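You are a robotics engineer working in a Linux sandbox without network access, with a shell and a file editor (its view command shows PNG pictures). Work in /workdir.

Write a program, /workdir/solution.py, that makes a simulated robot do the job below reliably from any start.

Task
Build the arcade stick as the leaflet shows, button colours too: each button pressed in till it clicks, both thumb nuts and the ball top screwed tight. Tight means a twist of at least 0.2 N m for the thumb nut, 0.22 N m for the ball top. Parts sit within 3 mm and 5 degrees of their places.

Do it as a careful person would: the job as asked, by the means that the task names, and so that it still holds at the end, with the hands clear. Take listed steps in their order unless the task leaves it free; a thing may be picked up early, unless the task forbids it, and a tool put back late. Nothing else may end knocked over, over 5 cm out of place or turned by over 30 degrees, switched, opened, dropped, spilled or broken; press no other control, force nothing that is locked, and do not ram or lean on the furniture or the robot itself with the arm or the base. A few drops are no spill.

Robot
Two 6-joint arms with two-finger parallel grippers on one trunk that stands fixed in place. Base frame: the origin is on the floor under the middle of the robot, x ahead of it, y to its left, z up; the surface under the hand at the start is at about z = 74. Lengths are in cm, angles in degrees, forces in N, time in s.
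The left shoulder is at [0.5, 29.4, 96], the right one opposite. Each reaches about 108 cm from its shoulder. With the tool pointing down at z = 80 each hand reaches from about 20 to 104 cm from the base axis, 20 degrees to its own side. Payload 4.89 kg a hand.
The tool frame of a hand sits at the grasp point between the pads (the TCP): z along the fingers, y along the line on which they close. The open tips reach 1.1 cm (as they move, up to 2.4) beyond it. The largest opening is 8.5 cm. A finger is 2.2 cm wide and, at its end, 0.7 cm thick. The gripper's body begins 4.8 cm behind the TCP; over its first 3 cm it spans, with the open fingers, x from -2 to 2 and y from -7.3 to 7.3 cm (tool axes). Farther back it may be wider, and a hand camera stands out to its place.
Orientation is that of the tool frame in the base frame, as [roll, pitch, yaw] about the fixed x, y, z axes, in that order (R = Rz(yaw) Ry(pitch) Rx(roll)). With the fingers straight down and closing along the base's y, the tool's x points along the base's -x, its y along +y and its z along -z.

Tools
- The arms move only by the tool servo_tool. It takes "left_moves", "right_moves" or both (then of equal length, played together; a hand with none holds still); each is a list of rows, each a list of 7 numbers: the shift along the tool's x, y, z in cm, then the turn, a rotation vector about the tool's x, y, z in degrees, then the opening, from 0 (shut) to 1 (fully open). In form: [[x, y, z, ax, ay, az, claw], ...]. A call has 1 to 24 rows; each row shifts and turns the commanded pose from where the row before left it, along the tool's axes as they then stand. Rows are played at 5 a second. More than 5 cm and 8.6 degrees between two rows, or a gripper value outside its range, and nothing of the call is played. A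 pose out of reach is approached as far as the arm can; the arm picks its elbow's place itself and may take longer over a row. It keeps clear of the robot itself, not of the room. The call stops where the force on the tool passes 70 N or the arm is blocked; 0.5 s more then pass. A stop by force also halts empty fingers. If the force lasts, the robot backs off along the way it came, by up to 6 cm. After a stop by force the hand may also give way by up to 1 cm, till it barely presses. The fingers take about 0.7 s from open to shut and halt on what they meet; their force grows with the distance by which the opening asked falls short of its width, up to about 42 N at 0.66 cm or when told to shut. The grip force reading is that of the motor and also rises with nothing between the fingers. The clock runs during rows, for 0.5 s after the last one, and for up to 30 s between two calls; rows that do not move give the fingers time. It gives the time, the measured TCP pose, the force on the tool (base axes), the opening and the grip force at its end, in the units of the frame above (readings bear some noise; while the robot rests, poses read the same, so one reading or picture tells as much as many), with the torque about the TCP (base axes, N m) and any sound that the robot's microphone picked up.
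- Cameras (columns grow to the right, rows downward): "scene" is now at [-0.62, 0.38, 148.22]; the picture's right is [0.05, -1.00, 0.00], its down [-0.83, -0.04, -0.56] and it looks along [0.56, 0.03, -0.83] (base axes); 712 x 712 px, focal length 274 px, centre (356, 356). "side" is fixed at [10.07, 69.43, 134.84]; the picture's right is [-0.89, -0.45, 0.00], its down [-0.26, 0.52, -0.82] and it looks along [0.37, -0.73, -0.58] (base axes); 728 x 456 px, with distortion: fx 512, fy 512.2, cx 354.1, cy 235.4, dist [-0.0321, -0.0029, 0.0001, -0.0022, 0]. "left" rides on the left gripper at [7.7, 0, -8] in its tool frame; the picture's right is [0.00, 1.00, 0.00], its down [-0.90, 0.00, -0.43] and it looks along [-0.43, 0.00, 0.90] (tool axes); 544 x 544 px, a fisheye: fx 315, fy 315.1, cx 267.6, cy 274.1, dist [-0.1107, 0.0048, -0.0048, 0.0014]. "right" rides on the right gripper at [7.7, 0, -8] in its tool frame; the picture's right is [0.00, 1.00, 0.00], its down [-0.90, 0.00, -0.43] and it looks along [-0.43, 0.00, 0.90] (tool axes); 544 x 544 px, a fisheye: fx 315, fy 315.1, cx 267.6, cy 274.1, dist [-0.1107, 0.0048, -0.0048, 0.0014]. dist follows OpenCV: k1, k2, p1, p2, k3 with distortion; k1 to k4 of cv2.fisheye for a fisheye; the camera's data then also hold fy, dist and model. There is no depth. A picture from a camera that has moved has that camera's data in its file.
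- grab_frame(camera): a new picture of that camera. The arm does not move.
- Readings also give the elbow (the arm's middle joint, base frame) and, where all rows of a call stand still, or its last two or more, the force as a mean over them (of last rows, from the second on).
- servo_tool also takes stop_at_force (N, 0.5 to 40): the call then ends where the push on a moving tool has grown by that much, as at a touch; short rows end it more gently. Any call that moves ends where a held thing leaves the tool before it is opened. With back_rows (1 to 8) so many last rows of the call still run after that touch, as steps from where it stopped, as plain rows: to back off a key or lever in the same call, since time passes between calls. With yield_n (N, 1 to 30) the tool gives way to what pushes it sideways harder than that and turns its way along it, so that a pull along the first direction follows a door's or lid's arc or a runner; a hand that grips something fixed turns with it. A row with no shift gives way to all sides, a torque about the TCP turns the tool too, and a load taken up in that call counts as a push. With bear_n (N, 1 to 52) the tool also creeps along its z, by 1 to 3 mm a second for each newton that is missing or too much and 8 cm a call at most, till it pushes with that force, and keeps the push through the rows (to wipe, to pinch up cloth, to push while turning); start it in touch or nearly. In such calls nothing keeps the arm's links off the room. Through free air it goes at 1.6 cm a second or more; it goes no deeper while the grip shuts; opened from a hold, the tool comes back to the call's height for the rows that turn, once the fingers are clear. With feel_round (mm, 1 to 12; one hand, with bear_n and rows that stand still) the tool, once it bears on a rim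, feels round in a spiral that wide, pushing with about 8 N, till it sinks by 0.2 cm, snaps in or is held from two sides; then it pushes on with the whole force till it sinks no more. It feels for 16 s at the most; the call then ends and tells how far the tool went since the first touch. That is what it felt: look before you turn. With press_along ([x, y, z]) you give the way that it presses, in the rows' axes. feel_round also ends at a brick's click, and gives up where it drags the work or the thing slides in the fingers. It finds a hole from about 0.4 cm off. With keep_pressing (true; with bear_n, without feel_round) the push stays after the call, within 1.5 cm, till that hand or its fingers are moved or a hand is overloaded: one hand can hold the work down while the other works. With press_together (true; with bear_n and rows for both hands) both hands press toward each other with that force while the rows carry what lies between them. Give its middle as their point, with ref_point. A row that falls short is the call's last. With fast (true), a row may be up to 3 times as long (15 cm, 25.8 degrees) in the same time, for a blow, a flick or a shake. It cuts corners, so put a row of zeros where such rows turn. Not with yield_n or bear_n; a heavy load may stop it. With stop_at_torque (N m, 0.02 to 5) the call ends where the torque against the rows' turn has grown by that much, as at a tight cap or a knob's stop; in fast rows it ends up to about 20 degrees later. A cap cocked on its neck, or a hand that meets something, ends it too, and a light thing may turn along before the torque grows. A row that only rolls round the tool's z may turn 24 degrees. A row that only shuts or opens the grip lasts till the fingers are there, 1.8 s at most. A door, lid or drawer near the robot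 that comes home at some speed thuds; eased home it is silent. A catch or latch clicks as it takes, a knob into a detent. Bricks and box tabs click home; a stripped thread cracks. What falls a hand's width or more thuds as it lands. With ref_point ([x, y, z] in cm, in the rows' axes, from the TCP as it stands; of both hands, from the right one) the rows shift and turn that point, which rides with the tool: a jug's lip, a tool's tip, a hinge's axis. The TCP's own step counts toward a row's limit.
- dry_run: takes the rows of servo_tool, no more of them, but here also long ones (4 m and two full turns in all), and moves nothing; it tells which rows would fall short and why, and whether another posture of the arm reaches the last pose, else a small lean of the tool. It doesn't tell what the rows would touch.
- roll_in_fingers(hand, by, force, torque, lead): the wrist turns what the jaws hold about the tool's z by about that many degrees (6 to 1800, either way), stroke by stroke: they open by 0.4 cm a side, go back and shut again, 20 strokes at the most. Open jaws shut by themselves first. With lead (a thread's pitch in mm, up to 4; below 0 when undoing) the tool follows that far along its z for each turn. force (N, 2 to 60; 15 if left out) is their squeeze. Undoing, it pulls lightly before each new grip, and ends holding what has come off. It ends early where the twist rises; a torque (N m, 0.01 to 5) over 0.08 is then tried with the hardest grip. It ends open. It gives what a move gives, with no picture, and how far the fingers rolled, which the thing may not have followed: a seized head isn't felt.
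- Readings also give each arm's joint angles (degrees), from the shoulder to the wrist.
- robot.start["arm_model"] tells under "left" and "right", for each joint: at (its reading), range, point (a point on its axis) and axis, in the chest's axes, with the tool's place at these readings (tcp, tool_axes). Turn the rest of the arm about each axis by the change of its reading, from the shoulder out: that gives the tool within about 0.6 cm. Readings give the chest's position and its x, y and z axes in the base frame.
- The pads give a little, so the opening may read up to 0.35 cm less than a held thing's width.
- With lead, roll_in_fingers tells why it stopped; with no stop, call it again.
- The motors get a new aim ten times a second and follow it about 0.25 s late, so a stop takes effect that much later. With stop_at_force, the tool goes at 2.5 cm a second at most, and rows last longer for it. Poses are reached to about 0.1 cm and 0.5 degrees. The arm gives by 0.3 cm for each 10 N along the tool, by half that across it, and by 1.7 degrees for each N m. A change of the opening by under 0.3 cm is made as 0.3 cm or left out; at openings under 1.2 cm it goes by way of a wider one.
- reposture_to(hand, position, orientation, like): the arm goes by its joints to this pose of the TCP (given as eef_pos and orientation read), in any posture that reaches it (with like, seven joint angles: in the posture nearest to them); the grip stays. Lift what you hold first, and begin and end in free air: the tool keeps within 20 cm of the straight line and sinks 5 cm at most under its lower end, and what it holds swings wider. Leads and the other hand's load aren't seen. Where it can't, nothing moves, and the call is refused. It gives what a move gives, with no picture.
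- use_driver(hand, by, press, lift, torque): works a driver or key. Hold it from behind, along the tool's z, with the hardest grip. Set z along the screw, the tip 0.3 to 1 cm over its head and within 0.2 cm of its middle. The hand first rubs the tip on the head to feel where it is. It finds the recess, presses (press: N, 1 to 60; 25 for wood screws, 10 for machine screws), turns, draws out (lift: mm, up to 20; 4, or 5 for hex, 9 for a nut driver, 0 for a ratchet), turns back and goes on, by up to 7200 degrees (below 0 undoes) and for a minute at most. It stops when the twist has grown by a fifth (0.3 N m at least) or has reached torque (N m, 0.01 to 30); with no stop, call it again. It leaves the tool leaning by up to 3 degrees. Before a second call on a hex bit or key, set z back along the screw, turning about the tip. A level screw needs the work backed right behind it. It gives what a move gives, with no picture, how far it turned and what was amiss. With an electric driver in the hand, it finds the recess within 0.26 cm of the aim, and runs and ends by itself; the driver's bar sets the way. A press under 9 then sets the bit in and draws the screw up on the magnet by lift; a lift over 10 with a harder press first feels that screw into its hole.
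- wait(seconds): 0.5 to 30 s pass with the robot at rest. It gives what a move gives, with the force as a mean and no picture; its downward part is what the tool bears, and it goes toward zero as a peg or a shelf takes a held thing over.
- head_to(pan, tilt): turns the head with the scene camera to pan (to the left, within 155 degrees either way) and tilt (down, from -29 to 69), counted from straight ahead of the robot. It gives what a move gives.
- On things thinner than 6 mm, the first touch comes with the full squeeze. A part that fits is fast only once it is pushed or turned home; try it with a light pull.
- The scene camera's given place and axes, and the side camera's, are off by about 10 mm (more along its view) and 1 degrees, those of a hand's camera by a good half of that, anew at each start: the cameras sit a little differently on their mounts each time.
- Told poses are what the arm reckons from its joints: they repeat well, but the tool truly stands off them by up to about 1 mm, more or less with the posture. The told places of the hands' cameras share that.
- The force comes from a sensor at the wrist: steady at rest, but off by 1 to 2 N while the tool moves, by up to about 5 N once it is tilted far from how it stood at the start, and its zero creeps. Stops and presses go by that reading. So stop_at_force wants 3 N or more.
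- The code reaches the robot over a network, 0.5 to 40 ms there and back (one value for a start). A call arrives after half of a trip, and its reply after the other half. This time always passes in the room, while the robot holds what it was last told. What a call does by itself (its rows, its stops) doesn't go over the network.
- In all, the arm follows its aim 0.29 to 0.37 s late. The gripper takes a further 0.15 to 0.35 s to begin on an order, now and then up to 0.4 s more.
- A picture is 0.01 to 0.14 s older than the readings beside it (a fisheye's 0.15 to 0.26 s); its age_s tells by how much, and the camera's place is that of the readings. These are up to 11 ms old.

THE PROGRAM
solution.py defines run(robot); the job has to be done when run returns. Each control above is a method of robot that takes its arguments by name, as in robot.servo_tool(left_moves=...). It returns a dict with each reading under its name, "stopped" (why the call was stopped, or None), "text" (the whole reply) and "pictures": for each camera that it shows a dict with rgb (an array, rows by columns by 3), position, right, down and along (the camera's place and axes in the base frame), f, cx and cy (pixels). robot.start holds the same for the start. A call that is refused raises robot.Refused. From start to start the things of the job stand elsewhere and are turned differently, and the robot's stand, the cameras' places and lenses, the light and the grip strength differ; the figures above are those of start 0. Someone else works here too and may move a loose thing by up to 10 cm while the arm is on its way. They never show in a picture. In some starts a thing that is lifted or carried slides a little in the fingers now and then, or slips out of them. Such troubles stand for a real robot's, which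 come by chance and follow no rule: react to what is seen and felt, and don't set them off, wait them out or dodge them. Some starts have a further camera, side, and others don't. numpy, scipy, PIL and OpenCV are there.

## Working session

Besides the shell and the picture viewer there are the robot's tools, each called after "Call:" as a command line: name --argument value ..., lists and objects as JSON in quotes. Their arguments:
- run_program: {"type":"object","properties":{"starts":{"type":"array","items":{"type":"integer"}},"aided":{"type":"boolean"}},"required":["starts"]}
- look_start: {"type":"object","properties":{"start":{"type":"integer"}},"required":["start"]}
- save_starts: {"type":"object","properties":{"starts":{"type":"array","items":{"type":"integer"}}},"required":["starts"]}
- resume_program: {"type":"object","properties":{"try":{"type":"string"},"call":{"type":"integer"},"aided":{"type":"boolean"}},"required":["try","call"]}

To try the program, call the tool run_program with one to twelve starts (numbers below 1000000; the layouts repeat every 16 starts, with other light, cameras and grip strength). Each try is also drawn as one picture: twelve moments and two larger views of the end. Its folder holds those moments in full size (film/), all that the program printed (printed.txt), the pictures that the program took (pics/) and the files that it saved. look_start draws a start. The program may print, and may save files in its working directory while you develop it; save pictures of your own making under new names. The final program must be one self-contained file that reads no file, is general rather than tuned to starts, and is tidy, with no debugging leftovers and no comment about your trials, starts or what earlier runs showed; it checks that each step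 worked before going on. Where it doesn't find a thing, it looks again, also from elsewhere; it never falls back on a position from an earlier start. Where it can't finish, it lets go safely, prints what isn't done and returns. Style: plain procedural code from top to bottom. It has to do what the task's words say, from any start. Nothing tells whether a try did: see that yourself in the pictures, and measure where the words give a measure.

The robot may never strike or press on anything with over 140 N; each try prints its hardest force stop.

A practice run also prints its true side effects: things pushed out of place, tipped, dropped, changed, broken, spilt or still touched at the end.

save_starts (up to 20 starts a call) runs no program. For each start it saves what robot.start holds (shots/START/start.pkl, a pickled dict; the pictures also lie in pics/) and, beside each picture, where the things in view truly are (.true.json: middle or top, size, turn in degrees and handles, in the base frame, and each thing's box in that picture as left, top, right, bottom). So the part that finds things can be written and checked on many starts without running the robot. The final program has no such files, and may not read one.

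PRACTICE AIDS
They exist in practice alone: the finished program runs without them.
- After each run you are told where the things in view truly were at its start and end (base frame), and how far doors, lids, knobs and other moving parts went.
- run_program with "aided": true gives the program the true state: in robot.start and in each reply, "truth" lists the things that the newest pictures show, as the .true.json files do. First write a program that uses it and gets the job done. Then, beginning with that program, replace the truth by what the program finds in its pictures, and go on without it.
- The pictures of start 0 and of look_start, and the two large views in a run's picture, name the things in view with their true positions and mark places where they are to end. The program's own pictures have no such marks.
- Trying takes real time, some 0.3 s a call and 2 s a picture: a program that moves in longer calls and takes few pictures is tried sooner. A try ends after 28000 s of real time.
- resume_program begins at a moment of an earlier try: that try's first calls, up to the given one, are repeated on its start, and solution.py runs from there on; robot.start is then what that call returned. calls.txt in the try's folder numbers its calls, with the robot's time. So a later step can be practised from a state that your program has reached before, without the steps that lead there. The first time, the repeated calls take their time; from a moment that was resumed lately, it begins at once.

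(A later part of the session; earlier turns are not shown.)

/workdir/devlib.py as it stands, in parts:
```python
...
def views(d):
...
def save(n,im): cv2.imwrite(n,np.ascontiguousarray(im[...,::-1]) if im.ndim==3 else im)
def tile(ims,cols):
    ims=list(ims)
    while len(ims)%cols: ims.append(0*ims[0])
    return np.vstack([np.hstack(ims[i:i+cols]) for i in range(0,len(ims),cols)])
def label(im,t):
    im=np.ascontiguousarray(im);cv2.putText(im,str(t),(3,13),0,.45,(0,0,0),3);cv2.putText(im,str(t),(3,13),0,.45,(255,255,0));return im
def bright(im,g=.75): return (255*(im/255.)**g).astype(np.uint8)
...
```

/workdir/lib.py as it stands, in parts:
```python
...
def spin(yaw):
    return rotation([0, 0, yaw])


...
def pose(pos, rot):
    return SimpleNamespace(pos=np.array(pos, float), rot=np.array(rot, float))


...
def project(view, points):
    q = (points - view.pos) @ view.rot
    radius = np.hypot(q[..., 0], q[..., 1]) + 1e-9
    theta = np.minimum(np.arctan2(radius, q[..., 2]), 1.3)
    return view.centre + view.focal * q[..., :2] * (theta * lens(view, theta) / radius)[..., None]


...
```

Call:
run_program --starts '[18,19,20,21,23,24,26,27,28,29,30,31]' --aided true

```text
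start 18: the program ran to its end; ended at 167 s after 141 calls; force stops 0; side effects: none; picture: runs/008_start18/film.png
truly, at the start (base frame, cm): encoder board middle [43.5, 9.0, 75.2], turned -110.0 degrees; lever unit middle [43.3, 21.3, 78.6], turned 75.0 degrees; top panel middle [51.5, 35.5, 76.6], turned 0.0 degrees; shaft sleeve middle [31.9, -12.0, 74.6], turned -86.0 degrees; dust washer middle [44.2, -21.5, 75.7], turned -90.0 degrees; thumb nut middle [32.9, -6.3, 75.0], turned 36.0 degrees; thumb nut middle [37.0, -1.0, 75.3], turned -90.0 degrees; ball top middle [34.4, -20.1, 76.3], turned -110.0 degrees; blue arcade button middle [45.4, -15.0, 76.0], turned 88.0 degrees; blue arcade button middle [41.9, -31.2, 75.7], turned 172.0 degrees; red arcade button middle [60.9, -11.7, 76.0], turned 163.0 degrees; red arcade button middle [34.7, 6.2, 76.0], turned -167.0 degrees; yellow arcade button middle [68.8, -28.0, 75.6], turned -125.0 degrees; yellow arcade button middle [48.6, -6.8, 76.0], turned -95.0 degrees; green arcade button middle [56.6, -18.8, 76.0], turned -15.0 degrees; green arcade button middle [54.0, -12.8, 76.0], turned -117.0 degrees
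truly, at the end (base frame, cm): encoder board middle [43.5, 9.0, 75.2], turned -110.0 degrees; lever unit middle [43.3, 21.3, 78.6], turned 75.0 degrees; top panel middle [51.5, 35.5, 76.6], turned 0.0 degrees; shaft sleeve middle [31.9, -12.0, 74.6], turned -86.0 degrees; dust washer middle [44.2, -21.5, 75.7], turned -90.0 degrees; thumb nut middle [32.9, -6.3, 75.0], turned 36.0 degrees; thumb nut middle [37.0, -1.0, 75.3], turned -90.0 degrees; ball top middle [34.4, -20.1, 76.3], turned -110.0 degrees; blue arcade button middle [45.4, -15.0, 76.0], turned 88.0 degrees; blue arcade button middle [41.9, -31.2, 75.7], turned 172.0 degrees; red arcade button middle [60.9, -11.7, 76.0], turned 163.0 degrees; red arcade button middle [34.7, 6.2, 76.0], turned -167.0 degrees; yellow arcade button middle [68.8, -28.0, 75.6], turned -125.0 degrees; yellow arcade button middle [48.6, -6.8, 76.0], turned -95.0 degrees; green arcade button middle [56.6, -18.8, 76.0], turned -15.0 degrees; green arcade button middle [54.0, -12.8, 76.0], turned -117.0 degrees
cpu 4 s, real 371 s

start 19: the program ran to its end; ended at 166 s after 137 calls; force stops 0; side effects: none; picture: runs/008_start19/film.png
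truly, at the start (base frame, cm): encoder board middle [30.0, 3.5, 75.2], turned -90.0 degrees; lever unit middle [25.9, 14.8, 78.6], turned -172.0 degrees; top panel middle [41.5, 30.5, 76.6], turned 0.0 degrees; shaft sleeve middle [23.7, 1.8, 76.2], turned 135.0 degrees; dust washer middle [34.2, -26.5, 75.7], turned -90.0 degrees; thumb nut middle [29.7, -7.7, 75.3], turned -89.0 degrees; thumb nut middle [34.9, 1.9, 75.3], turned 10.0 degrees; ball top middle [24.6, -13.4, 76.3], turned -144.0 degrees; blue arcade button middle [40.1, -20.1, 76.0], turned -9.0 degrees; blue arcade button middle [28.3, -29.6, 76.0], turned 6.0 degrees; red arcade button middle [52.8, -13.5, 76.0], turned -90.0 degrees; red arcade button middle [24.5, -4.2, 76.0], turned -89.0 degrees; yellow arcade button middle [60.0, -26.7, 75.4], turned 12.0 degrees; yellow arcade button middle [40.4, -13.5, 76.0], turned -90.0 degrees; green arcade button middle [46.9, -23.0, 76.0], turned -130.0 degrees; green arcade button middle [52.8, -20.0, 76.0], turned -90.0 degrees
truly, at the end (base frame, cm): encoder board middle [30.0, 3.5, 75.2], turned -90.0 degrees; lever unit middle [25.9, 14.8, 78.6], turned -172.0 degrees; top panel middle [41.5, 30.5, 76.6], turned 0.0 degrees; shaft sleeve middle [23.7, 1.8, 76.2], turned 135.0 degrees; dust washer middle [34.2, -26.5, 75.7], turned -90.0 degrees; thumb nut middle [29.7, -7.7, 75.3], turned -89.0 degrees; thumb nut middle [34.9, 1.9, 75.3], turned 10.0 degrees; ball top middle [24.6, -13.4, 76.3], turned -144.0 degrees; blue arcade button middle [40.1, -20.1, 76.0], turned -9.0 degrees; blue arcade button middle [28.3, -29.6, 76.0], turned 6.0 degrees; red arcade button middle [52.8, -13.5, 76.0], turned -90.0 degrees; red arcade button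 middle [24.5, -4.2, 76.0], turned -89.0 degrees; yellow arcade button middle [60.0, -26.7, 75.4], turned 12.0 degrees; yellow arcade button middle [40.4, -13.5, 76.0], turned -90.0 degrees; green arcade button middle [46.9, -23.0, 76.0], turned -130.0 degrees; green arcade button middle [52.8, -20.0, 76.0], turned -90.0 degrees
cpu 5 s, real 371 s

start 20: the program ran to its end; ended at 171 s after 137 calls; force stops 0; side effects: none; picture: runs/008_start20/film.png
truly, at the start (base frame, cm): encoder board middle [40.0, 3.5, 75.2], turned -90.0 degrees; lever unit middle [43.5, 11.8, 78.6], turned -9.0 degrees; top panel middle [51.5, 30.5, 76.6], turned 0.0 degrees; shaft sleeve middle [35.7, -0.8, 76.2], turned -177.0 degrees; dust washer middle [44.2, -26.5, 75.7], turned -90.0 degrees; thumb nut middle [45.1, -0.3, 75.3], turned -160.0 degrees; thumb nut middle [32.9, -5.5, 75.0], turned -67.0 degrees; ball top middle [34.0, -21.3, 76.3], turned -63.0 degrees; blue arcade button middle [56.6, -20.0, 76.0], turned -90.0 degrees; blue arcade button middle [50.4, -26.5, 76.0], turned -90.0 degrees; red arcade button middle [64.8, -12.0, 76.0], turned 148.0 degrees; red arcade button middle [50.4, -20.0, 76.0], turned -90.0 degrees; yellow arcade button middle [63.7, -32.2, 76.0], turned -14.0 degrees; yellow arcade button middle [50.4, -13.5, 76.0], turned -90.0 degrees; green arcade button middle [56.6, -26.5, 76.0], turned -90.0 degrees; green arcade button middle [34.7, -15.4, 76.0], turned 162.0 degrees
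truly, at the end (base frame, cm): encoder board middle [40.0, 3.5, 75.2], turned -90.0 degrees; lever unit middle [43.5, 11.8, 78.6], turned -9.0 degrees; top panel middle [51.5, 30.5, 76.6], turned 0.0 degrees; shaft sleeve middle [35.7, -0.8, 76.2], turned -177.0 degrees; dust washer middle [44.2, -26.5, 75.7], turned -90.0 degrees; thumb nut middle [45.1, -0.3, 75.3], turned -160.0 degrees; thumb nut middle [32.9, -5.5, 75.0], turned -67.0 degrees; ball top middle [34.0, -21.3, 76.3], turned -63.0 degrees; blue arcade button middle [56.6, -20.0, 76.0], turned -90.0 degrees; blue arcade button middle [50.4, -26.5, 76.0], turned -90.0 degrees; red arcade button middle [64.8, -12.0, 76.0], turned 148.0 degrees; red arcade button middle [50.4, -20.0, 76.0], turned -90.0 degrees; yellow arcade button middle [63.7, -32.2, 76.0], turned -14.0 degrees; yellow arcade button middle [50.4, -13.5, 76.0], turned -90.0 degrees; green arcade button middle [56.6, -26.5, 76.0], turned -90.0 degrees; green arcade button middle [34.7, -15.4, 76.0], turned 162.0 degrees
cpu 5 s, real 357 s

start 21: the program ran to its end; ended at 151 s after 129 calls; force stops 0; side effects: none; picture: runs/008_start21/film.png
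truly, at the start (base frame, cm): encoder board middle [48.0, 7.0, 75.2], turned -93.0 degrees; lever unit middle [50.0, 19.5, 78.6], turned -90.0 degrees; top panel middle [61.5, 35.5, 76.6], turned 0.0 degrees; shaft sleeve middle [54.7, 10.4, 76.2], turned 63.0 degrees; dust washer middle [54.2, -21.5, 75.7], turned -90.0 degrees; thumb nut middle [49.1, -1.0, 75.3], turned 57.0 degrees; thumb nut middle [42.6, 4.5, 74.8], turned -88.0 degrees; ball top middle [44.7, -14.8, 76.3], turned 122.0 degrees; blue arcade button middle [66.6, -15.0, 76.0], turned -90.0 degrees; blue arcade button middle [47.7, -25.5, 76.0], turned 140.0 degrees; red arcade button middle [70.1, -5.9, 76.0], turned -178.0 degrees; red arcade button middle [52.1, -14.6, 76.0], turned 103.0 degrees; yellow arcade button middle [82.2, -22.5, 75.4], turned 136.0 degrees; yellow arcade button middle [60.4, -8.5, 76.0], turned -90.0 degrees; green arcade button middle [66.6, -21.5, 76.0], turned -90.0 degrees; green arcade button middle [76.1, -12.0, 76.0], turned 103.0 degrees
truly, at the end (base frame, cm): encoder board middle [48.0, 7.0, 75.2], turned -93.0 degrees; lever unit middle [50.0, 19.5, 78.6], turned -90.0 degrees; top panel middle [61.5, 35.5, 76.6], turned 0.0 degrees; shaft sleeve middle [54.7, 10.4, 76.2], turned 63.0 degrees; dust washer middle [54.2, -21.5, 75.7], turned -90.0 degrees; thumb nut middle [49.1, -1.0, 75.3], turned 57.0 degrees; thumb nut middle [42.6, 4.5, 74.8], turned -88.0 degrees; ball top middle [44.7, -14.8, 76.3], turned 122.0 degrees; blue arcade button middle [66.6, -15.0, 76.0], turned -90.0 degrees; blue arcade button middle [47.7, -25.5, 76.0], turned 140.0 degrees; red arcade button middle [70.1, -5.9, 76.0], turned -178.0 degrees; red arcade button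 middle [52.1, -14.6, 76.0], turned 103.0 degrees; yellow arcade button middle [82.2, -22.5, 75.4], turned 136.0 degrees; yellow arcade button middle [60.4, -8.5, 76.0], turned -90.0 degrees; green arcade button middle [66.6, -21.5, 76.0], turned -90.0 degrees; green arcade button middle [76.1, -12.0, 76.0], turned 103.0 degrees
cpu 4 s, real 334 s

start 23: the program ran to its end; ended at 157 s after 129 calls; force stops 0; side effects: none; picture: runs/008_start23/film.png
truly, at the start (base frame, cm): encoder board middle [32.1, 9.7, 75.2], turned 56.0 degrees; lever unit middle [31.0, 21.5, 78.6], turned 99.0 degrees; top panel middle [41.5, 35.5, 76.6], turned 0.0 degrees; shaft sleeve middle [23.8, -10.4, 76.2], turned -65.0 degrees; dust washer middle [34.2, -21.5, 75.7], turned -90.0 degrees; thumb nut middle [33.4, -3.6, 75.3], turned 71.0 degrees; thumb nut middle [25.5, -4.5, 75.3], turned 43.0 degrees; ball top middle [28.0, -15.0, 76.6], turned -90.0 degrees; blue arcade button middle [46.6, -15.0, 76.0], turned -90.0 degrees; blue arcade button middle [25.4, -20.7, 76.0], turned -118.0 degrees; red arcade button middle [53.8, -5.6, 76.0], turned 5.0 degrees; red arcade button middle [40.4, -15.0, 76.0], turned -90.0 degrees; yellow arcade button middle [61.5, -21.4, 75.4], turned 149.0 degrees; yellow arcade button middle [40.9, -6.5, 76.0], turned -154.0 degrees; green arcade button middle [46.6, -21.5, 76.0], turned -90.0 degrees; green arcade button middle [52.8, -15.0, 76.0], turned -90.0 degrees
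truly, at the end (base frame, cm): encoder board middle [32.1, 9.7, 75.2], turned 56.0 degrees; lever unit middle [31.0, 21.5, 78.6], turned 99.0 degrees; top panel middle [41.5, 35.5, 76.6], turned 0.0 degrees; shaft sleeve middle [23.8, -10.4, 76.2], turned -65.0 degrees; dust washer middle [34.2, -21.5, 75.7], turned -90.0 degrees; thumb nut middle [33.4, -3.6, 75.3], turned 71.0 degrees; thumb nut middle [25.5, -4.5, 75.3], turned 43.0 degrees; ball top middle [28.0, -15.0, 76.6], turned -90.0 degrees; blue arcade button middle [46.6, -15.0, 76.0], turned -90.0 degrees; blue arcade button middle [25.4, -20.7, 76.0], turned -118.0 degrees; red arcade button middle [53.8, -5.6, 76.0], turned 5.0 degrees; red arcade button middle [40.4, -15.0, 76.0], turned -90.0 degrees; yellow arcade button middle [61.5, -21.4, 75.4], turned 149.0 degrees; yellow arcade button middle [40.9, -6.5, 76.0], turned -154.0 degrees; green arcade button middle [46.6, -21.5, 76.0], turned -90.0 degrees; green arcade button middle [52.8, -15.0, 76.0], turned -90.0 degrees
cpu 4 s, real 337 s

start 24: the program ran to its end; ended at 169 s after 137 calls; force stops 0; side effects: none; picture: runs/008_start24/film.png
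truly, at the start (base frame, cm): encoder board middle [30.3, 7.1, 75.2], turned 96.0 degrees; lever unit middle [25.6, 22.2, 78.6], turned -33.0 degrees; top panel middle [41.5, 35.5, 76.6], turned 0.0 degrees; shaft sleeve middle [58.2, -0.1, 74.6], turned -100.0 degrees; dust washer middle [34.2, -21.5, 75.7], turned -90.0 degrees; thumb nut middle [40.5, -5.6, 75.3], turned -41.0 degrees; thumb nut middle [29.0, -0.3, 75.3], turned -161.0 degrees; ball top middle [24.7, -12.3, 76.3], turned 135.0 degrees; blue arcade button middle [46.6, -15.0, 76.0], turned -90.0 degrees; blue arcade button middle [23.7, -21.8, 76.0], turned 103.0 degrees; red arcade button middle [40.8, -11.3, 76.0], turned 101.0 degrees; red arcade button middle [40.8, -16.4, 76.0], turned -176.0 degrees; yellow arcade button middle [55.4, -21.6, 76.0], turned 145.0 degrees; yellow arcade button middle [22.5, 7.2, 75.8], turned 95.0 degrees; green arcade button middle [46.6, -21.5, 76.0], turned -90.0 degrees; green arcade button middle [57.5, -15.4, 75.8], turned 165.0 degrees
truly, at the end (base frame, cm): encoder board middle [30.3, 7.1, 75.2], turned 96.0 degrees; lever unit middle [25.6, 22.2, 78.6], turned -33.0 degrees; top panel middle [41.5, 35.5, 76.6], turned 0.0 degrees; shaft sleeve middle [58.2, -0.1, 74.6], turned -100.0 degrees; dust washer middle [34.2, -21.5, 75.7], turned -90.0 degrees; thumb nut middle [40.5, -5.6, 75.3], turned -41.0 degrees; thumb nut middle [29.0, -0.3, 75.3], turned -161.0 degrees; ball top middle [24.7, -12.3, 76.3], turned 135.0 degrees; blue arcade button middle [46.6, -15.0, 76.0], turned -90.0 degrees; blue arcade button middle [23.7, -21.8, 76.0], turned 103.0 degrees; red arcade button middle [40.8, -11.3, 76.0], turned 101.0 degrees; red arcade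 button middle [40.8, -16.4, 76.0], turned -176.0 degrees; yellow arcade button middle [55.4, -21.6, 76.0], turned 145.0 degrees; yellow arcade button middle [22.5, 7.2, 75.8], turned 95.0 degrees; green arcade button middle [46.6, -21.5, 76.0], turned -90.0 degrees; green arcade button middle [57.5, -15.4, 75.8], turned 165.0 degrees
cpu 5 s, real 363 s

start 26: the program ran to its end; ended at 169 s after 137 calls; force stops 0; side effects: none; picture: runs/008_start26/film.png
truly, at the start (base frame, cm): encoder board middle [30.0, 8.5, 75.2], turned -90.0 degrees; lever unit middle [26.1, 17.5, 78.6], turned -31.0 degrees; top panel middle [41.5, 35.5, 76.6], turned 0.0 degrees; shaft sleeve middle [25.8, 8.2, 76.2], turned -32.0 degrees; dust washer middle [34.2, -21.5, 75.7], turned -90.0 degrees; thumb nut middle [22.6, -4.7, 74.9], turned -149.0 degrees; thumb nut middle [27.8, -4.2, 75.3], turned -123.0 degrees; ball top middle [28.0, -15.0, 76.6], turned -90.0 degrees; blue arcade button middle [46.6, -15.0, 76.0], turned -90.0 degrees; blue arcade button middle [46.9, -29.6, 76.0], turned 13.0 degrees; red arcade button middle [51.7, -9.2, 76.0], turned -47.0 degrees; red arcade button middle [40.4, -15.0, 76.0], turned -90.0 degrees; yellow arcade button middle [62.2, -20.1, 75.4], turned -180.0 degrees; yellow arcade button middle [40.4, -8.5, 76.0], turned -90.0 degrees; green arcade button middle [46.6, -21.5, 76.0], turned -90.0 degrees; green arcade button middle [52.8, -15.0, 76.0], turned -90.0 degrees
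truly, at the end (base frame, cm): encoder board middle [30.0, 8.5, 75.2], turned -90.0 degrees; lever unit middle [26.1, 17.5, 78.6], turned -31.0 degrees; top panel middle [41.5, 35.5, 76.6], turned 0.0 degrees; shaft sleeve middle [25.8, 8.2, 76.2], turned -32.0 degrees; dust washer middle [34.2, -21.5, 75.7], turned -90.0 degrees; thumb nut middle [22.6, -4.7, 74.9], turned -149.0 degrees; thumb nut middle [27.8, -4.2, 75.3], turned -123.0 degrees; ball top middle [28.0, -15.0, 76.6], turned -90.0 degrees; blue arcade button middle [46.6, -15.0, 76.0], turned -90.0 degrees; blue arcade button middle [46.9, -29.6, 76.0], turned 13.0 degrees; red arcade button middle [51.7, -9.2, 76.0], turned -47.0 degrees; red arcade button middle [40.4, -15.0, 76.0], turned -90.0 degrees; yellow arcade button middle [62.2, -20.1, 75.4], turned -180.0 degrees; yellow arcade button middle [40.4, -8.5, 76.0], turned -90.0 degrees; green arcade button middle [46.6, -21.5, 76.0], turned -90.0 degrees; green arcade button middle [52.8, -15.0, 76.0], turned -90.0 degrees
cpu 5 s, real 346 s

start 27: the program ran to its end; ended at 168 s after 133 calls; force stops 0; side effects: none; picture: runs/008_start27/film.png
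truly, at the start (base frame, cm): encoder board middle [40.0, 8.5, 75.2], turned -90.0 degrees; lever unit middle [38.8, 20.2, 78.6], turned 20.0 degrees; top panel middle [51.5, 35.5, 76.6], turned 0.0 degrees; shaft sleeve middle [33.8, -14.1, 76.2], turned 132.0 degrees; dust washer middle [44.2, -21.5, 75.7], turned -90.0 degrees; thumb nut middle [37.6, -12.7, 75.3], turned 174.0 degrees; thumb nut middle [34.2, 10.1, 75.3], turned 127.0 degrees; ball top middle [43.5, -14.0, 76.3], turned 80.0 degrees; blue arcade button middle [56.6, -15.0, 76.0], turned -90.0 degrees; blue arcade button middle [37.6, -28.2, 76.0], turned 172.0 degrees; red arcade button middle [64.3, -6.8, 76.0], turned 131.0 degrees; red arcade button middle [49.3, -14.1, 76.0], turned 138.0 degrees; yellow arcade button middle [67.6, -23.3, 75.7], turned -154.0 degrees; yellow arcade button middle [43.6, -1.9, 76.0], turned -112.0 degrees; green arcade button middle [56.6, -21.5, 76.0], turned -90.0 degrees; green arcade button middle [62.8, -15.0, 76.0], turned -90.0 degrees
truly, at the end (base frame, cm): encoder board middle [40.0, 8.5, 75.2], turned -90.0 degrees; lever unit middle [38.8, 20.2, 78.6], turned 20.0 degrees; top panel middle [51.5, 35.5, 76.6], turned 0.0 degrees; shaft sleeve middle [33.8, -14.1, 76.2], turned 132.0 degrees; dust washer middle [44.2, -21.5, 75.7], turned -90.0 degrees; thumb nut middle [37.6, -12.7, 75.3], turned 174.0 degrees; thumb nut middle [34.2, 10.1, 75.3], turned 127.0 degrees; ball top middle [43.5, -14.0, 76.3], turned 80.0 degrees; blue arcade button middle [56.6, -15.0, 76.0], turned -90.0 degrees; blue arcade button middle [37.6, -28.2, 76.0], turned 172.0 degrees; red arcade button middle [64.3, -6.8, 76.0], turned 131.0 degrees; red arcade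 button middle [49.3, -14.1, 76.0], turned 138.0 degrees; yellow arcade button middle [67.6, -23.3, 75.7], turned -154.0 degrees; yellow arcade button middle [43.6, -1.9, 76.0], turned -112.0 degrees; green arcade button middle [56.6, -21.5, 76.0], turned -90.0 degrees; green arcade button middle [62.8, -15.0, 76.0], turned -90.0 degrees
cpu 4 s, real 354 s

start 28: the program ran to its end; ended at 166 s after 133 calls; force stops 0; side effects: none; picture: runs/008_start28/film.png
truly, at the start (base frame, cm): encoder board middle [40.0, 8.5, 75.2], turned -90.0 degrees; lever unit middle [37.0, 18.3, 78.6], turned -69.0 degrees; top panel middle [51.5, 35.5, 76.6], turned 0.0 degrees; shaft sleeve middle [32.8, 9.4, 75.6], turned 115.0 degrees; dust washer middle [44.2, -21.5, 75.7], turned -90.0 degrees; thumb nut middle [33.0, -7.5, 75.0], turned 164.0 degrees; thumb nut middle [38.8, 1.5, 75.3], turned 175.0 degrees; ball top middle [34.8, -13.1, 76.3], turned -109.0 degrees; blue arcade button middle [56.6, -15.0, 76.0], turned -90.0 degrees; blue arcade button middle [31.2, -20.0, 75.6], turned -96.0 degrees; red arcade button middle [64.3, -6.0, 76.0], turned 156.0 degrees; red arcade button middle [50.4, -15.0, 76.0], turned -90.0 degrees; yellow arcade button middle [72.3, -21.1, 75.4], turned -122.0 degrees; yellow arcade button middle [49.8, -6.6, 76.0], turned -99.0 degrees; green arcade button middle [56.6, -21.5, 76.0], turned -90.0 degrees; green arcade button middle [65.7, -13.0, 76.0], turned 60.0 degrees
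truly, at the end (base frame, cm): encoder board middle [40.0, 8.5, 75.2], turned -90.0 degrees; lever unit middle [37.0, 18.3, 78.6], turned -69.0 degrees; top panel middle [51.5, 35.5, 76.6], turned 0.0 degrees; shaft sleeve middle [32.8, 9.4, 75.6], turned 115.0 degrees; dust washer middle [44.2, -21.5, 75.7], turned -90.0 degrees; thumb nut middle [33.0, -7.5, 75.0], turned 164.0 degrees; thumb nut middle [38.8, 1.5, 75.3], turned 175.0 degrees; ball top middle [34.8, -13.1, 76.3], turned -109.0 degrees; blue arcade button middle [56.6, -15.0, 76.0], turned -90.0 degrees; blue arcade button middle [31.2, -20.0, 75.6], turned -96.0 degrees; red arcade button middle [64.3, -6.0, 76.0], turned 156.0 degrees; red arcade button middle [50.4, -15.0, 76.0], turned -90.0 degrees; yellow arcade button middle [72.3, -21.1, 75.4], turned -122.0 degrees; yellow arcade button middle [49.8, -6.6, 76.0], turned -99.0 degrees; green arcade button middle [56.6, -21.5, 76.0], turned -90.0 degrees; green arcade button middle [65.7, -13.0, 76.0], turned 60.0 degrees
cpu 5 s, real 337 s

start 29: the program ran to its end; ended at 167 s after 137 calls; force stops 0; side effects: none; picture: runs/008_start29/film.png
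truly, at the start (base frame, cm): encoder board middle [30.0, 8.5, 75.2], turned -90.0 degrees; lever unit middle [32.9, 17.5, 78.6], turned -173.0 degrees; top panel middle [41.5, 35.5, 76.6], turned 0.0 degrees; shaft sleeve middle [42.5, -4.4, 76.2], turned -175.0 degrees; dust washer middle [34.2, -21.5, 75.7], turned -90.0 degrees; thumb nut middle [35.0, 1.1, 75.3], turned -110.0 degrees; thumb nut middle [39.3, -9.6, 75.3], turned -80.0 degrees; ball top middle [23.7, 6.9, 76.3], turned -14.0 degrees; blue arcade button middle [49.5, -15.4, 76.0], turned -60.0 degrees; blue arcade button middle [26.1, -24.8, 76.0], turned -131.0 degrees; red arcade button middle [52.8, -8.5, 76.0], turned -90.0 degrees; red arcade button middle [25.0, -8.1, 76.0], turned -8.0 degrees; yellow arcade button middle [52.4, -29.4, 76.0], turned 147.0 degrees; yellow arcade button middle [34.4, -5.1, 76.0], turned 176.0 degrees; green arcade button middle [46.6, -21.5, 76.0], turned -90.0 degrees; green arcade button middle [57.7, -16.6, 75.7], turned 1.0 degrees
truly, at the end (base frame, cm): encoder board middle [30.0, 8.5, 75.2], turned -90.0 degrees; lever unit middle [32.9, 17.5, 78.6], turned -173.0 degrees; top panel middle [41.5, 35.5, 76.6], turned 0.0 degrees; shaft sleeve middle [42.5, -4.4, 76.2], turned -175.0 degrees; dust washer middle [34.2, -21.5, 75.7], turned -90.0 degrees; thumb nut middle [35.0, 1.1, 75.3], turned -110.0 degrees; thumb nut middle [39.3, -9.6, 75.3], turned -80.0 degrees; ball top middle [23.7, 6.9, 76.3], turned -14.0 degrees; blue arcade button middle [49.5, -15.4, 76.0], turned -60.0 degrees; blue arcade button middle [26.1, -24.8, 76.0], turned -131.0 degrees; red arcade button middle [52.8, -8.5, 76.0], turned -90.0 degrees; red arcade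 button middle [25.0, -8.1, 76.0], turned -8.0 degrees; yellow arcade button middle [52.4, -29.4, 76.0], turned 147.0 degrees; yellow arcade button middle [34.4, -5.1, 76.0], turned 176.0 degrees; green arcade button middle [46.6, -21.5, 76.0], turned -90.0 degrees; green arcade button middle [57.7, -16.6, 75.7], turned 1.0 degrees
cpu 5 s, real 341 s

start 30: the program ran to its end; ended at 163 s after 129 calls; force stops 0; side effects: none; picture: runs/008_start30/film.png
truly, at the start (base frame, cm): encoder board middle [35.0, 8.5, 75.2], turned -90.0 degrees; lever unit middle [35.0, 19.5, 78.6], turned -90.0 degrees; top panel middle [46.5, 35.5, 76.6], turned 0.0 degrees; shaft sleeve middle [30.2, -14.8, 76.2], turned 129.0 degrees; dust washer middle [39.2, -21.5, 75.7], turned -90.0 degrees; thumb nut middle [39.5, 8.7, 75.3], turned -7.0 degrees; thumb nut middle [28.0, 7.8, 75.1], turned 56.0 degrees; ball top middle [29.5, -1.5, 76.3], turned 68.0 degrees; blue arcade button middle [51.6, -15.0, 76.0], turned -90.0 degrees; blue arcade button middle [30.2, -24.5, 76.0], turned 125.0 degrees; red arcade button middle [57.6, -6.0, 76.0], turned 2.0 degrees; red arcade button middle [57.5, -14.1, 76.0], turned 12.0 degrees; yellow arcade button middle [56.2, -29.3, 76.0], turned -26.0 degrees; yellow arcade button middle [39.4, -2.7, 76.0], turned -34.0 degrees; green arcade button middle [51.6, -21.5, 76.0], turned -90.0 degrees; green arcade button middle [38.2, -8.7, 76.0], turned 85.0 degrees
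truly, at the end (base frame, cm): encoder board middle [35.0, 8.5, 75.2], turned -90.0 degrees; lever unit middle [35.0, 19.5, 78.6], turned -90.0 degrees; top panel middle [46.5, 35.5, 76.6], turned 0.0 degrees; shaft sleeve middle [30.2, -14.8, 76.2], turned 129.0 degrees; dust washer middle [39.2, -21.5, 75.7], turned -90.0 degrees; thumb nut middle [39.5, 8.7, 75.3], turned -7.0 degrees; thumb nut middle [28.0, 7.8, 75.1], turned 56.0 degrees; ball top middle [29.5, -1.5, 76.3], turned 68.0 degrees; blue arcade button middle [51.6, -15.0, 76.0], turned -90.0 degrees; blue arcade button middle [30.2, -24.5, 76.0], turned 125.0 degrees; red arcade button middle [57.6, -6.0, 76.0], turned 2.0 degrees; red arcade button middle [57.5, -14.1, 76.0], turned 12.0 degrees; yellow arcade button middle [56.2, -29.3, 76.0], turned -26.0 degrees; yellow arcade button middle [39.4, -2.7, 76.0], turned -34.0 degrees; green arcade button middle [51.6, -21.5, 76.0], turned -90.0 degrees; green arcade button middle [38.2, -8.7, 76.0], turned 85.0 degrees
cpu 4 s, real 334 s

start 31: the program ran to its end; ended at 167 s after 133 calls; force stops 0; side effects: none; picture: runs/008_start31/film.png
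truly, at the start (base frame, cm): encoder board middle [35.5, 5.7, 75.2], turned 109.0 degrees; lever unit middle [35.0, 20.8, 78.6], turned -35.0 degrees; top panel middle [51.5, 35.5, 76.6], turned 0.0 degrees; shaft sleeve middle [45.8, -11.0, 76.2], turned 8.0 degrees; dust washer middle [44.2, -21.5, 75.7], turned -90.0 degrees; thumb nut middle [39.3, -16.8, 75.3], turned 131.0 degrees; thumb nut middle [45.4, 6.8, 75.3], turned -178.0 degrees; ball top middle [44.8, -6.7, 76.3], turned -101.0 degrees; blue arcade button middle [56.6, -15.0, 76.0], turned -90.0 degrees; blue arcade button middle [37.0, -24.7, 76.0], turned 152.0 degrees; red arcade button middle [64.8, -6.7, 76.0], turned 38.0 degrees; red arcade button middle [50.4, -15.0, 76.0], turned -90.0 degrees; yellow arcade button middle [64.1, -28.7, 76.0], turned -98.0 degrees; yellow arcade button middle [50.4, -8.5, 76.0], turned -90.0 degrees; green arcade button middle [56.6, -21.5, 76.0], turned -90.0 degrees; green arcade button middle [62.8, -15.0, 76.0], turned -90.0 degrees
truly, at the end (base frame, cm): encoder board middle [35.5, 5.7, 75.2], turned 109.0 degrees; lever unit middle [35.0, 20.8, 78.6], turned -35.0 degrees; top panel middle [51.5, 35.5, 76.6], turned 0.0 degrees; shaft sleeve middle [45.8, -11.0, 76.2], turned 8.0 degrees; dust washer middle [44.2, -21.5, 75.7], turned -90.0 degrees; thumb nut middle [39.3, -16.8, 75.3], turned 131.0 degrees; thumb nut middle [45.4, 6.8, 75.3], turned -178.0 degrees; ball top middle [44.8, -6.7, 76.3], turned -101.0 degrees; blue arcade button middle [56.6, -15.0, 76.0], turned -90.0 degrees; blue arcade button middle [37.0, -24.7, 76.0], turned 152.0 degrees; red arcade button middle [64.8, -6.7, 76.0], turned 38.0 degrees; red arcade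 button middle [50.4, -15.0, 76.0], turned -90.0 degrees; yellow arcade button middle [64.1, -28.7, 76.0], turned -98.0 degrees; yellow arcade button middle [50.4, -8.5, 76.0], turned -90.0 degrees; green arcade button middle [56.6, -21.5, 76.0], turned -90.0 degrees; green arcade button middle [62.8, -15.0, 76.0], turned -90.0 degrees
cpu 5 s, real 356 s
```

```bash
cd /workdir; grep -h calib\  runs/008_start*/log.txt | grep -v '#' | cut -c1-110 | head -8; for s in 18 19 20 21 23 24 26 27 28 29 30 31; do echo $s $(grep -h '^extra' runs/008_start$s/log.txt | cut -c7- | sed 's/ 76.1//' | tr '\n' ';'); done; grep "pic " runs/008_start24/log.txt | awk '{printf "%s:%s ", $3,substr($4,1,4)}' | cut -c1-300; OMP_NUM_THREADS=1 python3 devlib.py runs/008_start24 3 0.9 0,60,544,544 1 7 8 23 24 25 26 27 16
```

```text
calib [ 0.4  -0.25  0.56  0.29 -0.14 -0.74] [51.51, 35.44, 76.8] rv[-0.0, 0.1, 0.1]
calib [ 0.08  0.66 -1.21  0.3   0.35 -0.65] [51.43, 35.48, 76.95] rv[-0.2, 0.0, 0.5]
calib [ 0.25  0.11  0.35  0.19 -0.41  0.83] [41.57, 30.44, 76.84] rv[-0.1, -0.0, 0.0]
calib [ 0.09 -0.22  0.48 -0.32  0.05  0.45] [41.56, 30.5, 77.31] rv[0.2, -0.2, -0.7]
calib [-0.69  0.33  0.04  0.08 -0.05  0.54] [51.44, 30.57, 76.88] rv[0.1, -0.0, -0.6]
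calib [ 0.46  0.38 -0.12  0.51  0.34  0.64] [51.48, 30.49, 76.99] rv[-0.1, -0.0, -0.8]
calib [ 0.06 -0.21 -0.47 -0.12 -0.21  0.5 ] [61.46, 35.6, 76.91] rv[0.1, -0.1, -0.7]
calib [ 0.05  0.19 -0.22 -0.46  0.55 -0.14] [61.42, 35.59, 76.85] rv[0.0, 0.0, -0.2]
18 white [42.6 -9.3] 1.51;white [42. -1.3] 1.51;white [ 32.1 -15.3 ] 1.28;grey [56.1 -5.8] 1.24;black [42.9 26.4] 0.99;blue [ 77.8 -31.8 ] 0.92;white [59.7 -4.5] 0.89;
19 white [ 48.2 -10.9 ] 1.53;white [24.3 5.5] 1.38;black [ 58.1 -19.8 ] 1.33;black [ 18.7 -11.6 ] 1.04;black [18.6 -1.7] 0.92;black [33.2 21.7] 0.9;
20 white [ 40.7 -21.1 ] 1.51;white [ 44.4 -13.3 ] 1.5;black [ 56.4 -13.5 ] 1.35;blue [ 77.2 -36.9 ] 0.89;white [45.8 4.1] 0.87;black [43.2 21.7] 0.74;
21 white [55.2 -5.9] 1.5;white [44. -7.8] 1.4;white [50.4 -9.2] 1.36;blue [ 87.6 -31.5 ] 0.92;
23 white [ 31.4 -10. ] 1.55;grey [ 34.4 -15. ] 1.45;black [47.2 -8.7] 1.39;black [32.6 26.7] 0.92;
24 white [31.2 -7.8] 1.48;white [ 33.1 -12.8 ] 1.45;black [46.4 -8.5] 1.37;black [18.5 1.4] 0.92;blue [ 67.4 -31.8 ] 0.89;black [33.2 26.6] 0.89;
26 white [34.6 -5.5] 1.51;black [47. -8.6] 1.33;white [21.4 4.1] 1.19;black [18.5 2.3] 0.95;black [ 18.5 -10.4 ] 0.94;black [33.5 26.7] 0.92;
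27 white [36.4 -1.6] 1.56;black [57.2 -8.6] 1.39;white [31.2 -6.9] 1.32;blue [ 77.7 -31.9 ] 0.92;black [43.5 26.7] 0.77;
28 white [44.1 -0.8] 1.52;white [33.8 -1.8] 1.43;black [56.7 -8.6] 1.32;blue [ 77.1 -31.6 ] 0.92;black [42.9 26.7] 0.92;
29 grey [ 34.4 -15. ] 1.44;black [47.2 -8.3] 1.38;white [ 21.8 -16.1 ] 1.17;blue [ 67.9 -31.9 ] 0.92;black [33. 26.6] 0.92;white [ 18.4 -12.7 ] 0.92;
30 white [ 37.5 -14. ] 1.47;white [29. -9.1] 1.44;black [47.8 -9.8] 1.38;black [38.4 26.7] 0.92;
31 white [34.5 -3. ] 1.4;black [56.5 -8.5] 1.37;white [ 31.4 -14. ] 1.07;black [43.4 26.6] 0.92;blue [ 77.7 -31.9 ] 0.89;
1:over 2:cali 3:cali 4:cali 5:cali 6:cali 7:surv 8:surv 9:clos 10:clos 11:clos 12:clos 13:clos 14:clos 15:hove 16:hove 17:hove 18:cali 19:cali 20:cali 21:cali 22:cali 23:surv 24:surv 25:surv 26:surv 27:surv 28:clos 29:clos 30:clos 31:clos 32:clos 33:clos 34:clos 35:clos 36:clos 37:clos 38:clos 39:cl
```

View /workdir/tmp/a.png

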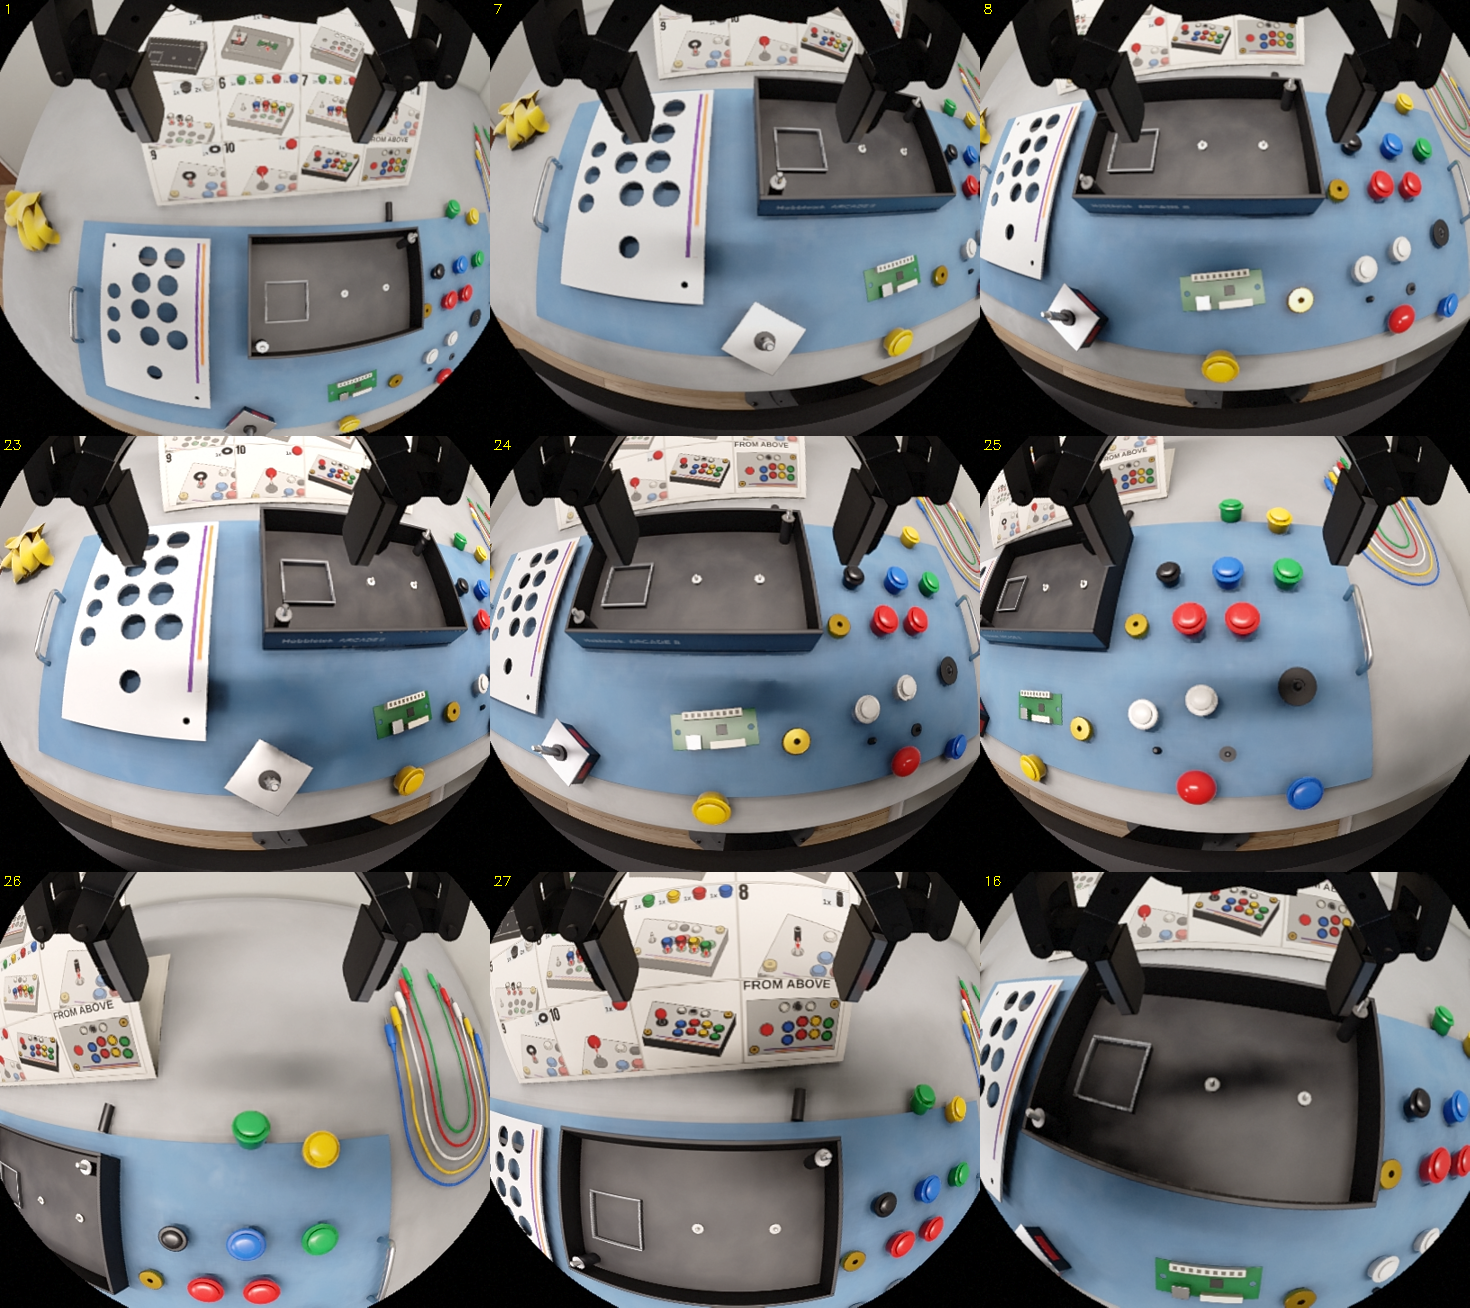

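```bash
cd /workdir && cat > ds.py <<'E'
# dataset access: close-look pairs with touch-equivalent mount correction
import re,pickle,os
from lib import *; from devlib import *
STARTS=[18,19,20,21,23,24,26,27,28,29,30,31]
def load(s,run='008'):
    d=f'runs/{run}_start{s}';V=views(d);log=open(d+'/log.txt').read()
    cal=[eval(m) for m in re.findall(r'^calib \[.*?\] (\[.*?\])',log,re.M)]
    case=pose(eval(re.search(r'^case (\[.*?\])',log,re.M).group(1)),spin(-90))
    for v in V.values():
        if v.mount.any(): v.pos=v.pos-[0,0,cal[v.side=='right'][2]-76.8]
    C=[v for v in V.values() if 'close' in v.where and v.side=='right']
    pairs=[]
    for a,b in zip(C[::2],C[1::2]):
        T=[t for t in (a.truth or [])+(b.truth or []) if np.hypot(*(np.array(t['centre'][:2])-a.tool.pos[:2]))<1]
        pairs.append(SimpleNamespace(views=[a,b],truth=T[0] if T else None,at=a.tool.pos,start=s))
    return SimpleNamespace(V=V,pairs=pairs,case=case)
def crop(v,p,half=45,sc=3,g=.8):
    c=project(v,np.array(p,float));x,y=int(c[0]),int(c[1])
    im=np.pad(ld(v).rgb,((half,half),(half,half),(0,0)))[y:y+2*half,x:x+2*half]
    return bright(cv2.resize(im,None,fx=sc,fy=sc,interpolation=cv2.INTER_CUBIC),g),lambda px:tuple(np.round((px-[x-half,y-half]+.5)*sc-.5).astype(int).tolist())
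E
OMP_NUM_THREADS=1 python3 - <<'E'
from ds import *
ims=[]
for s in STARTS:
    D=load(s)
    for k,p in enumerate(D.pairs):
        t=p.truth
        odd=t and t['tilt']>5
        if (odd and s in(18,24,26,28,30)) or (not t and s in(18,26,27,29,31) and 20<p.at[0]<58 and -25<p.at[1]<20 and not(s in(26,27,31) and p.at[0]>33)):
            for v in p.views: ims.append(label(crop(v,[*p.at[:2],75.6],44,1.65)[0][::-1,::-1],'%d/%d %s'%(s,k,'t%d'%t['tilt'] if t else '')))
print(len(ims));save('tmp/a.png',tile(ims,10))
E
```

```text
44
```

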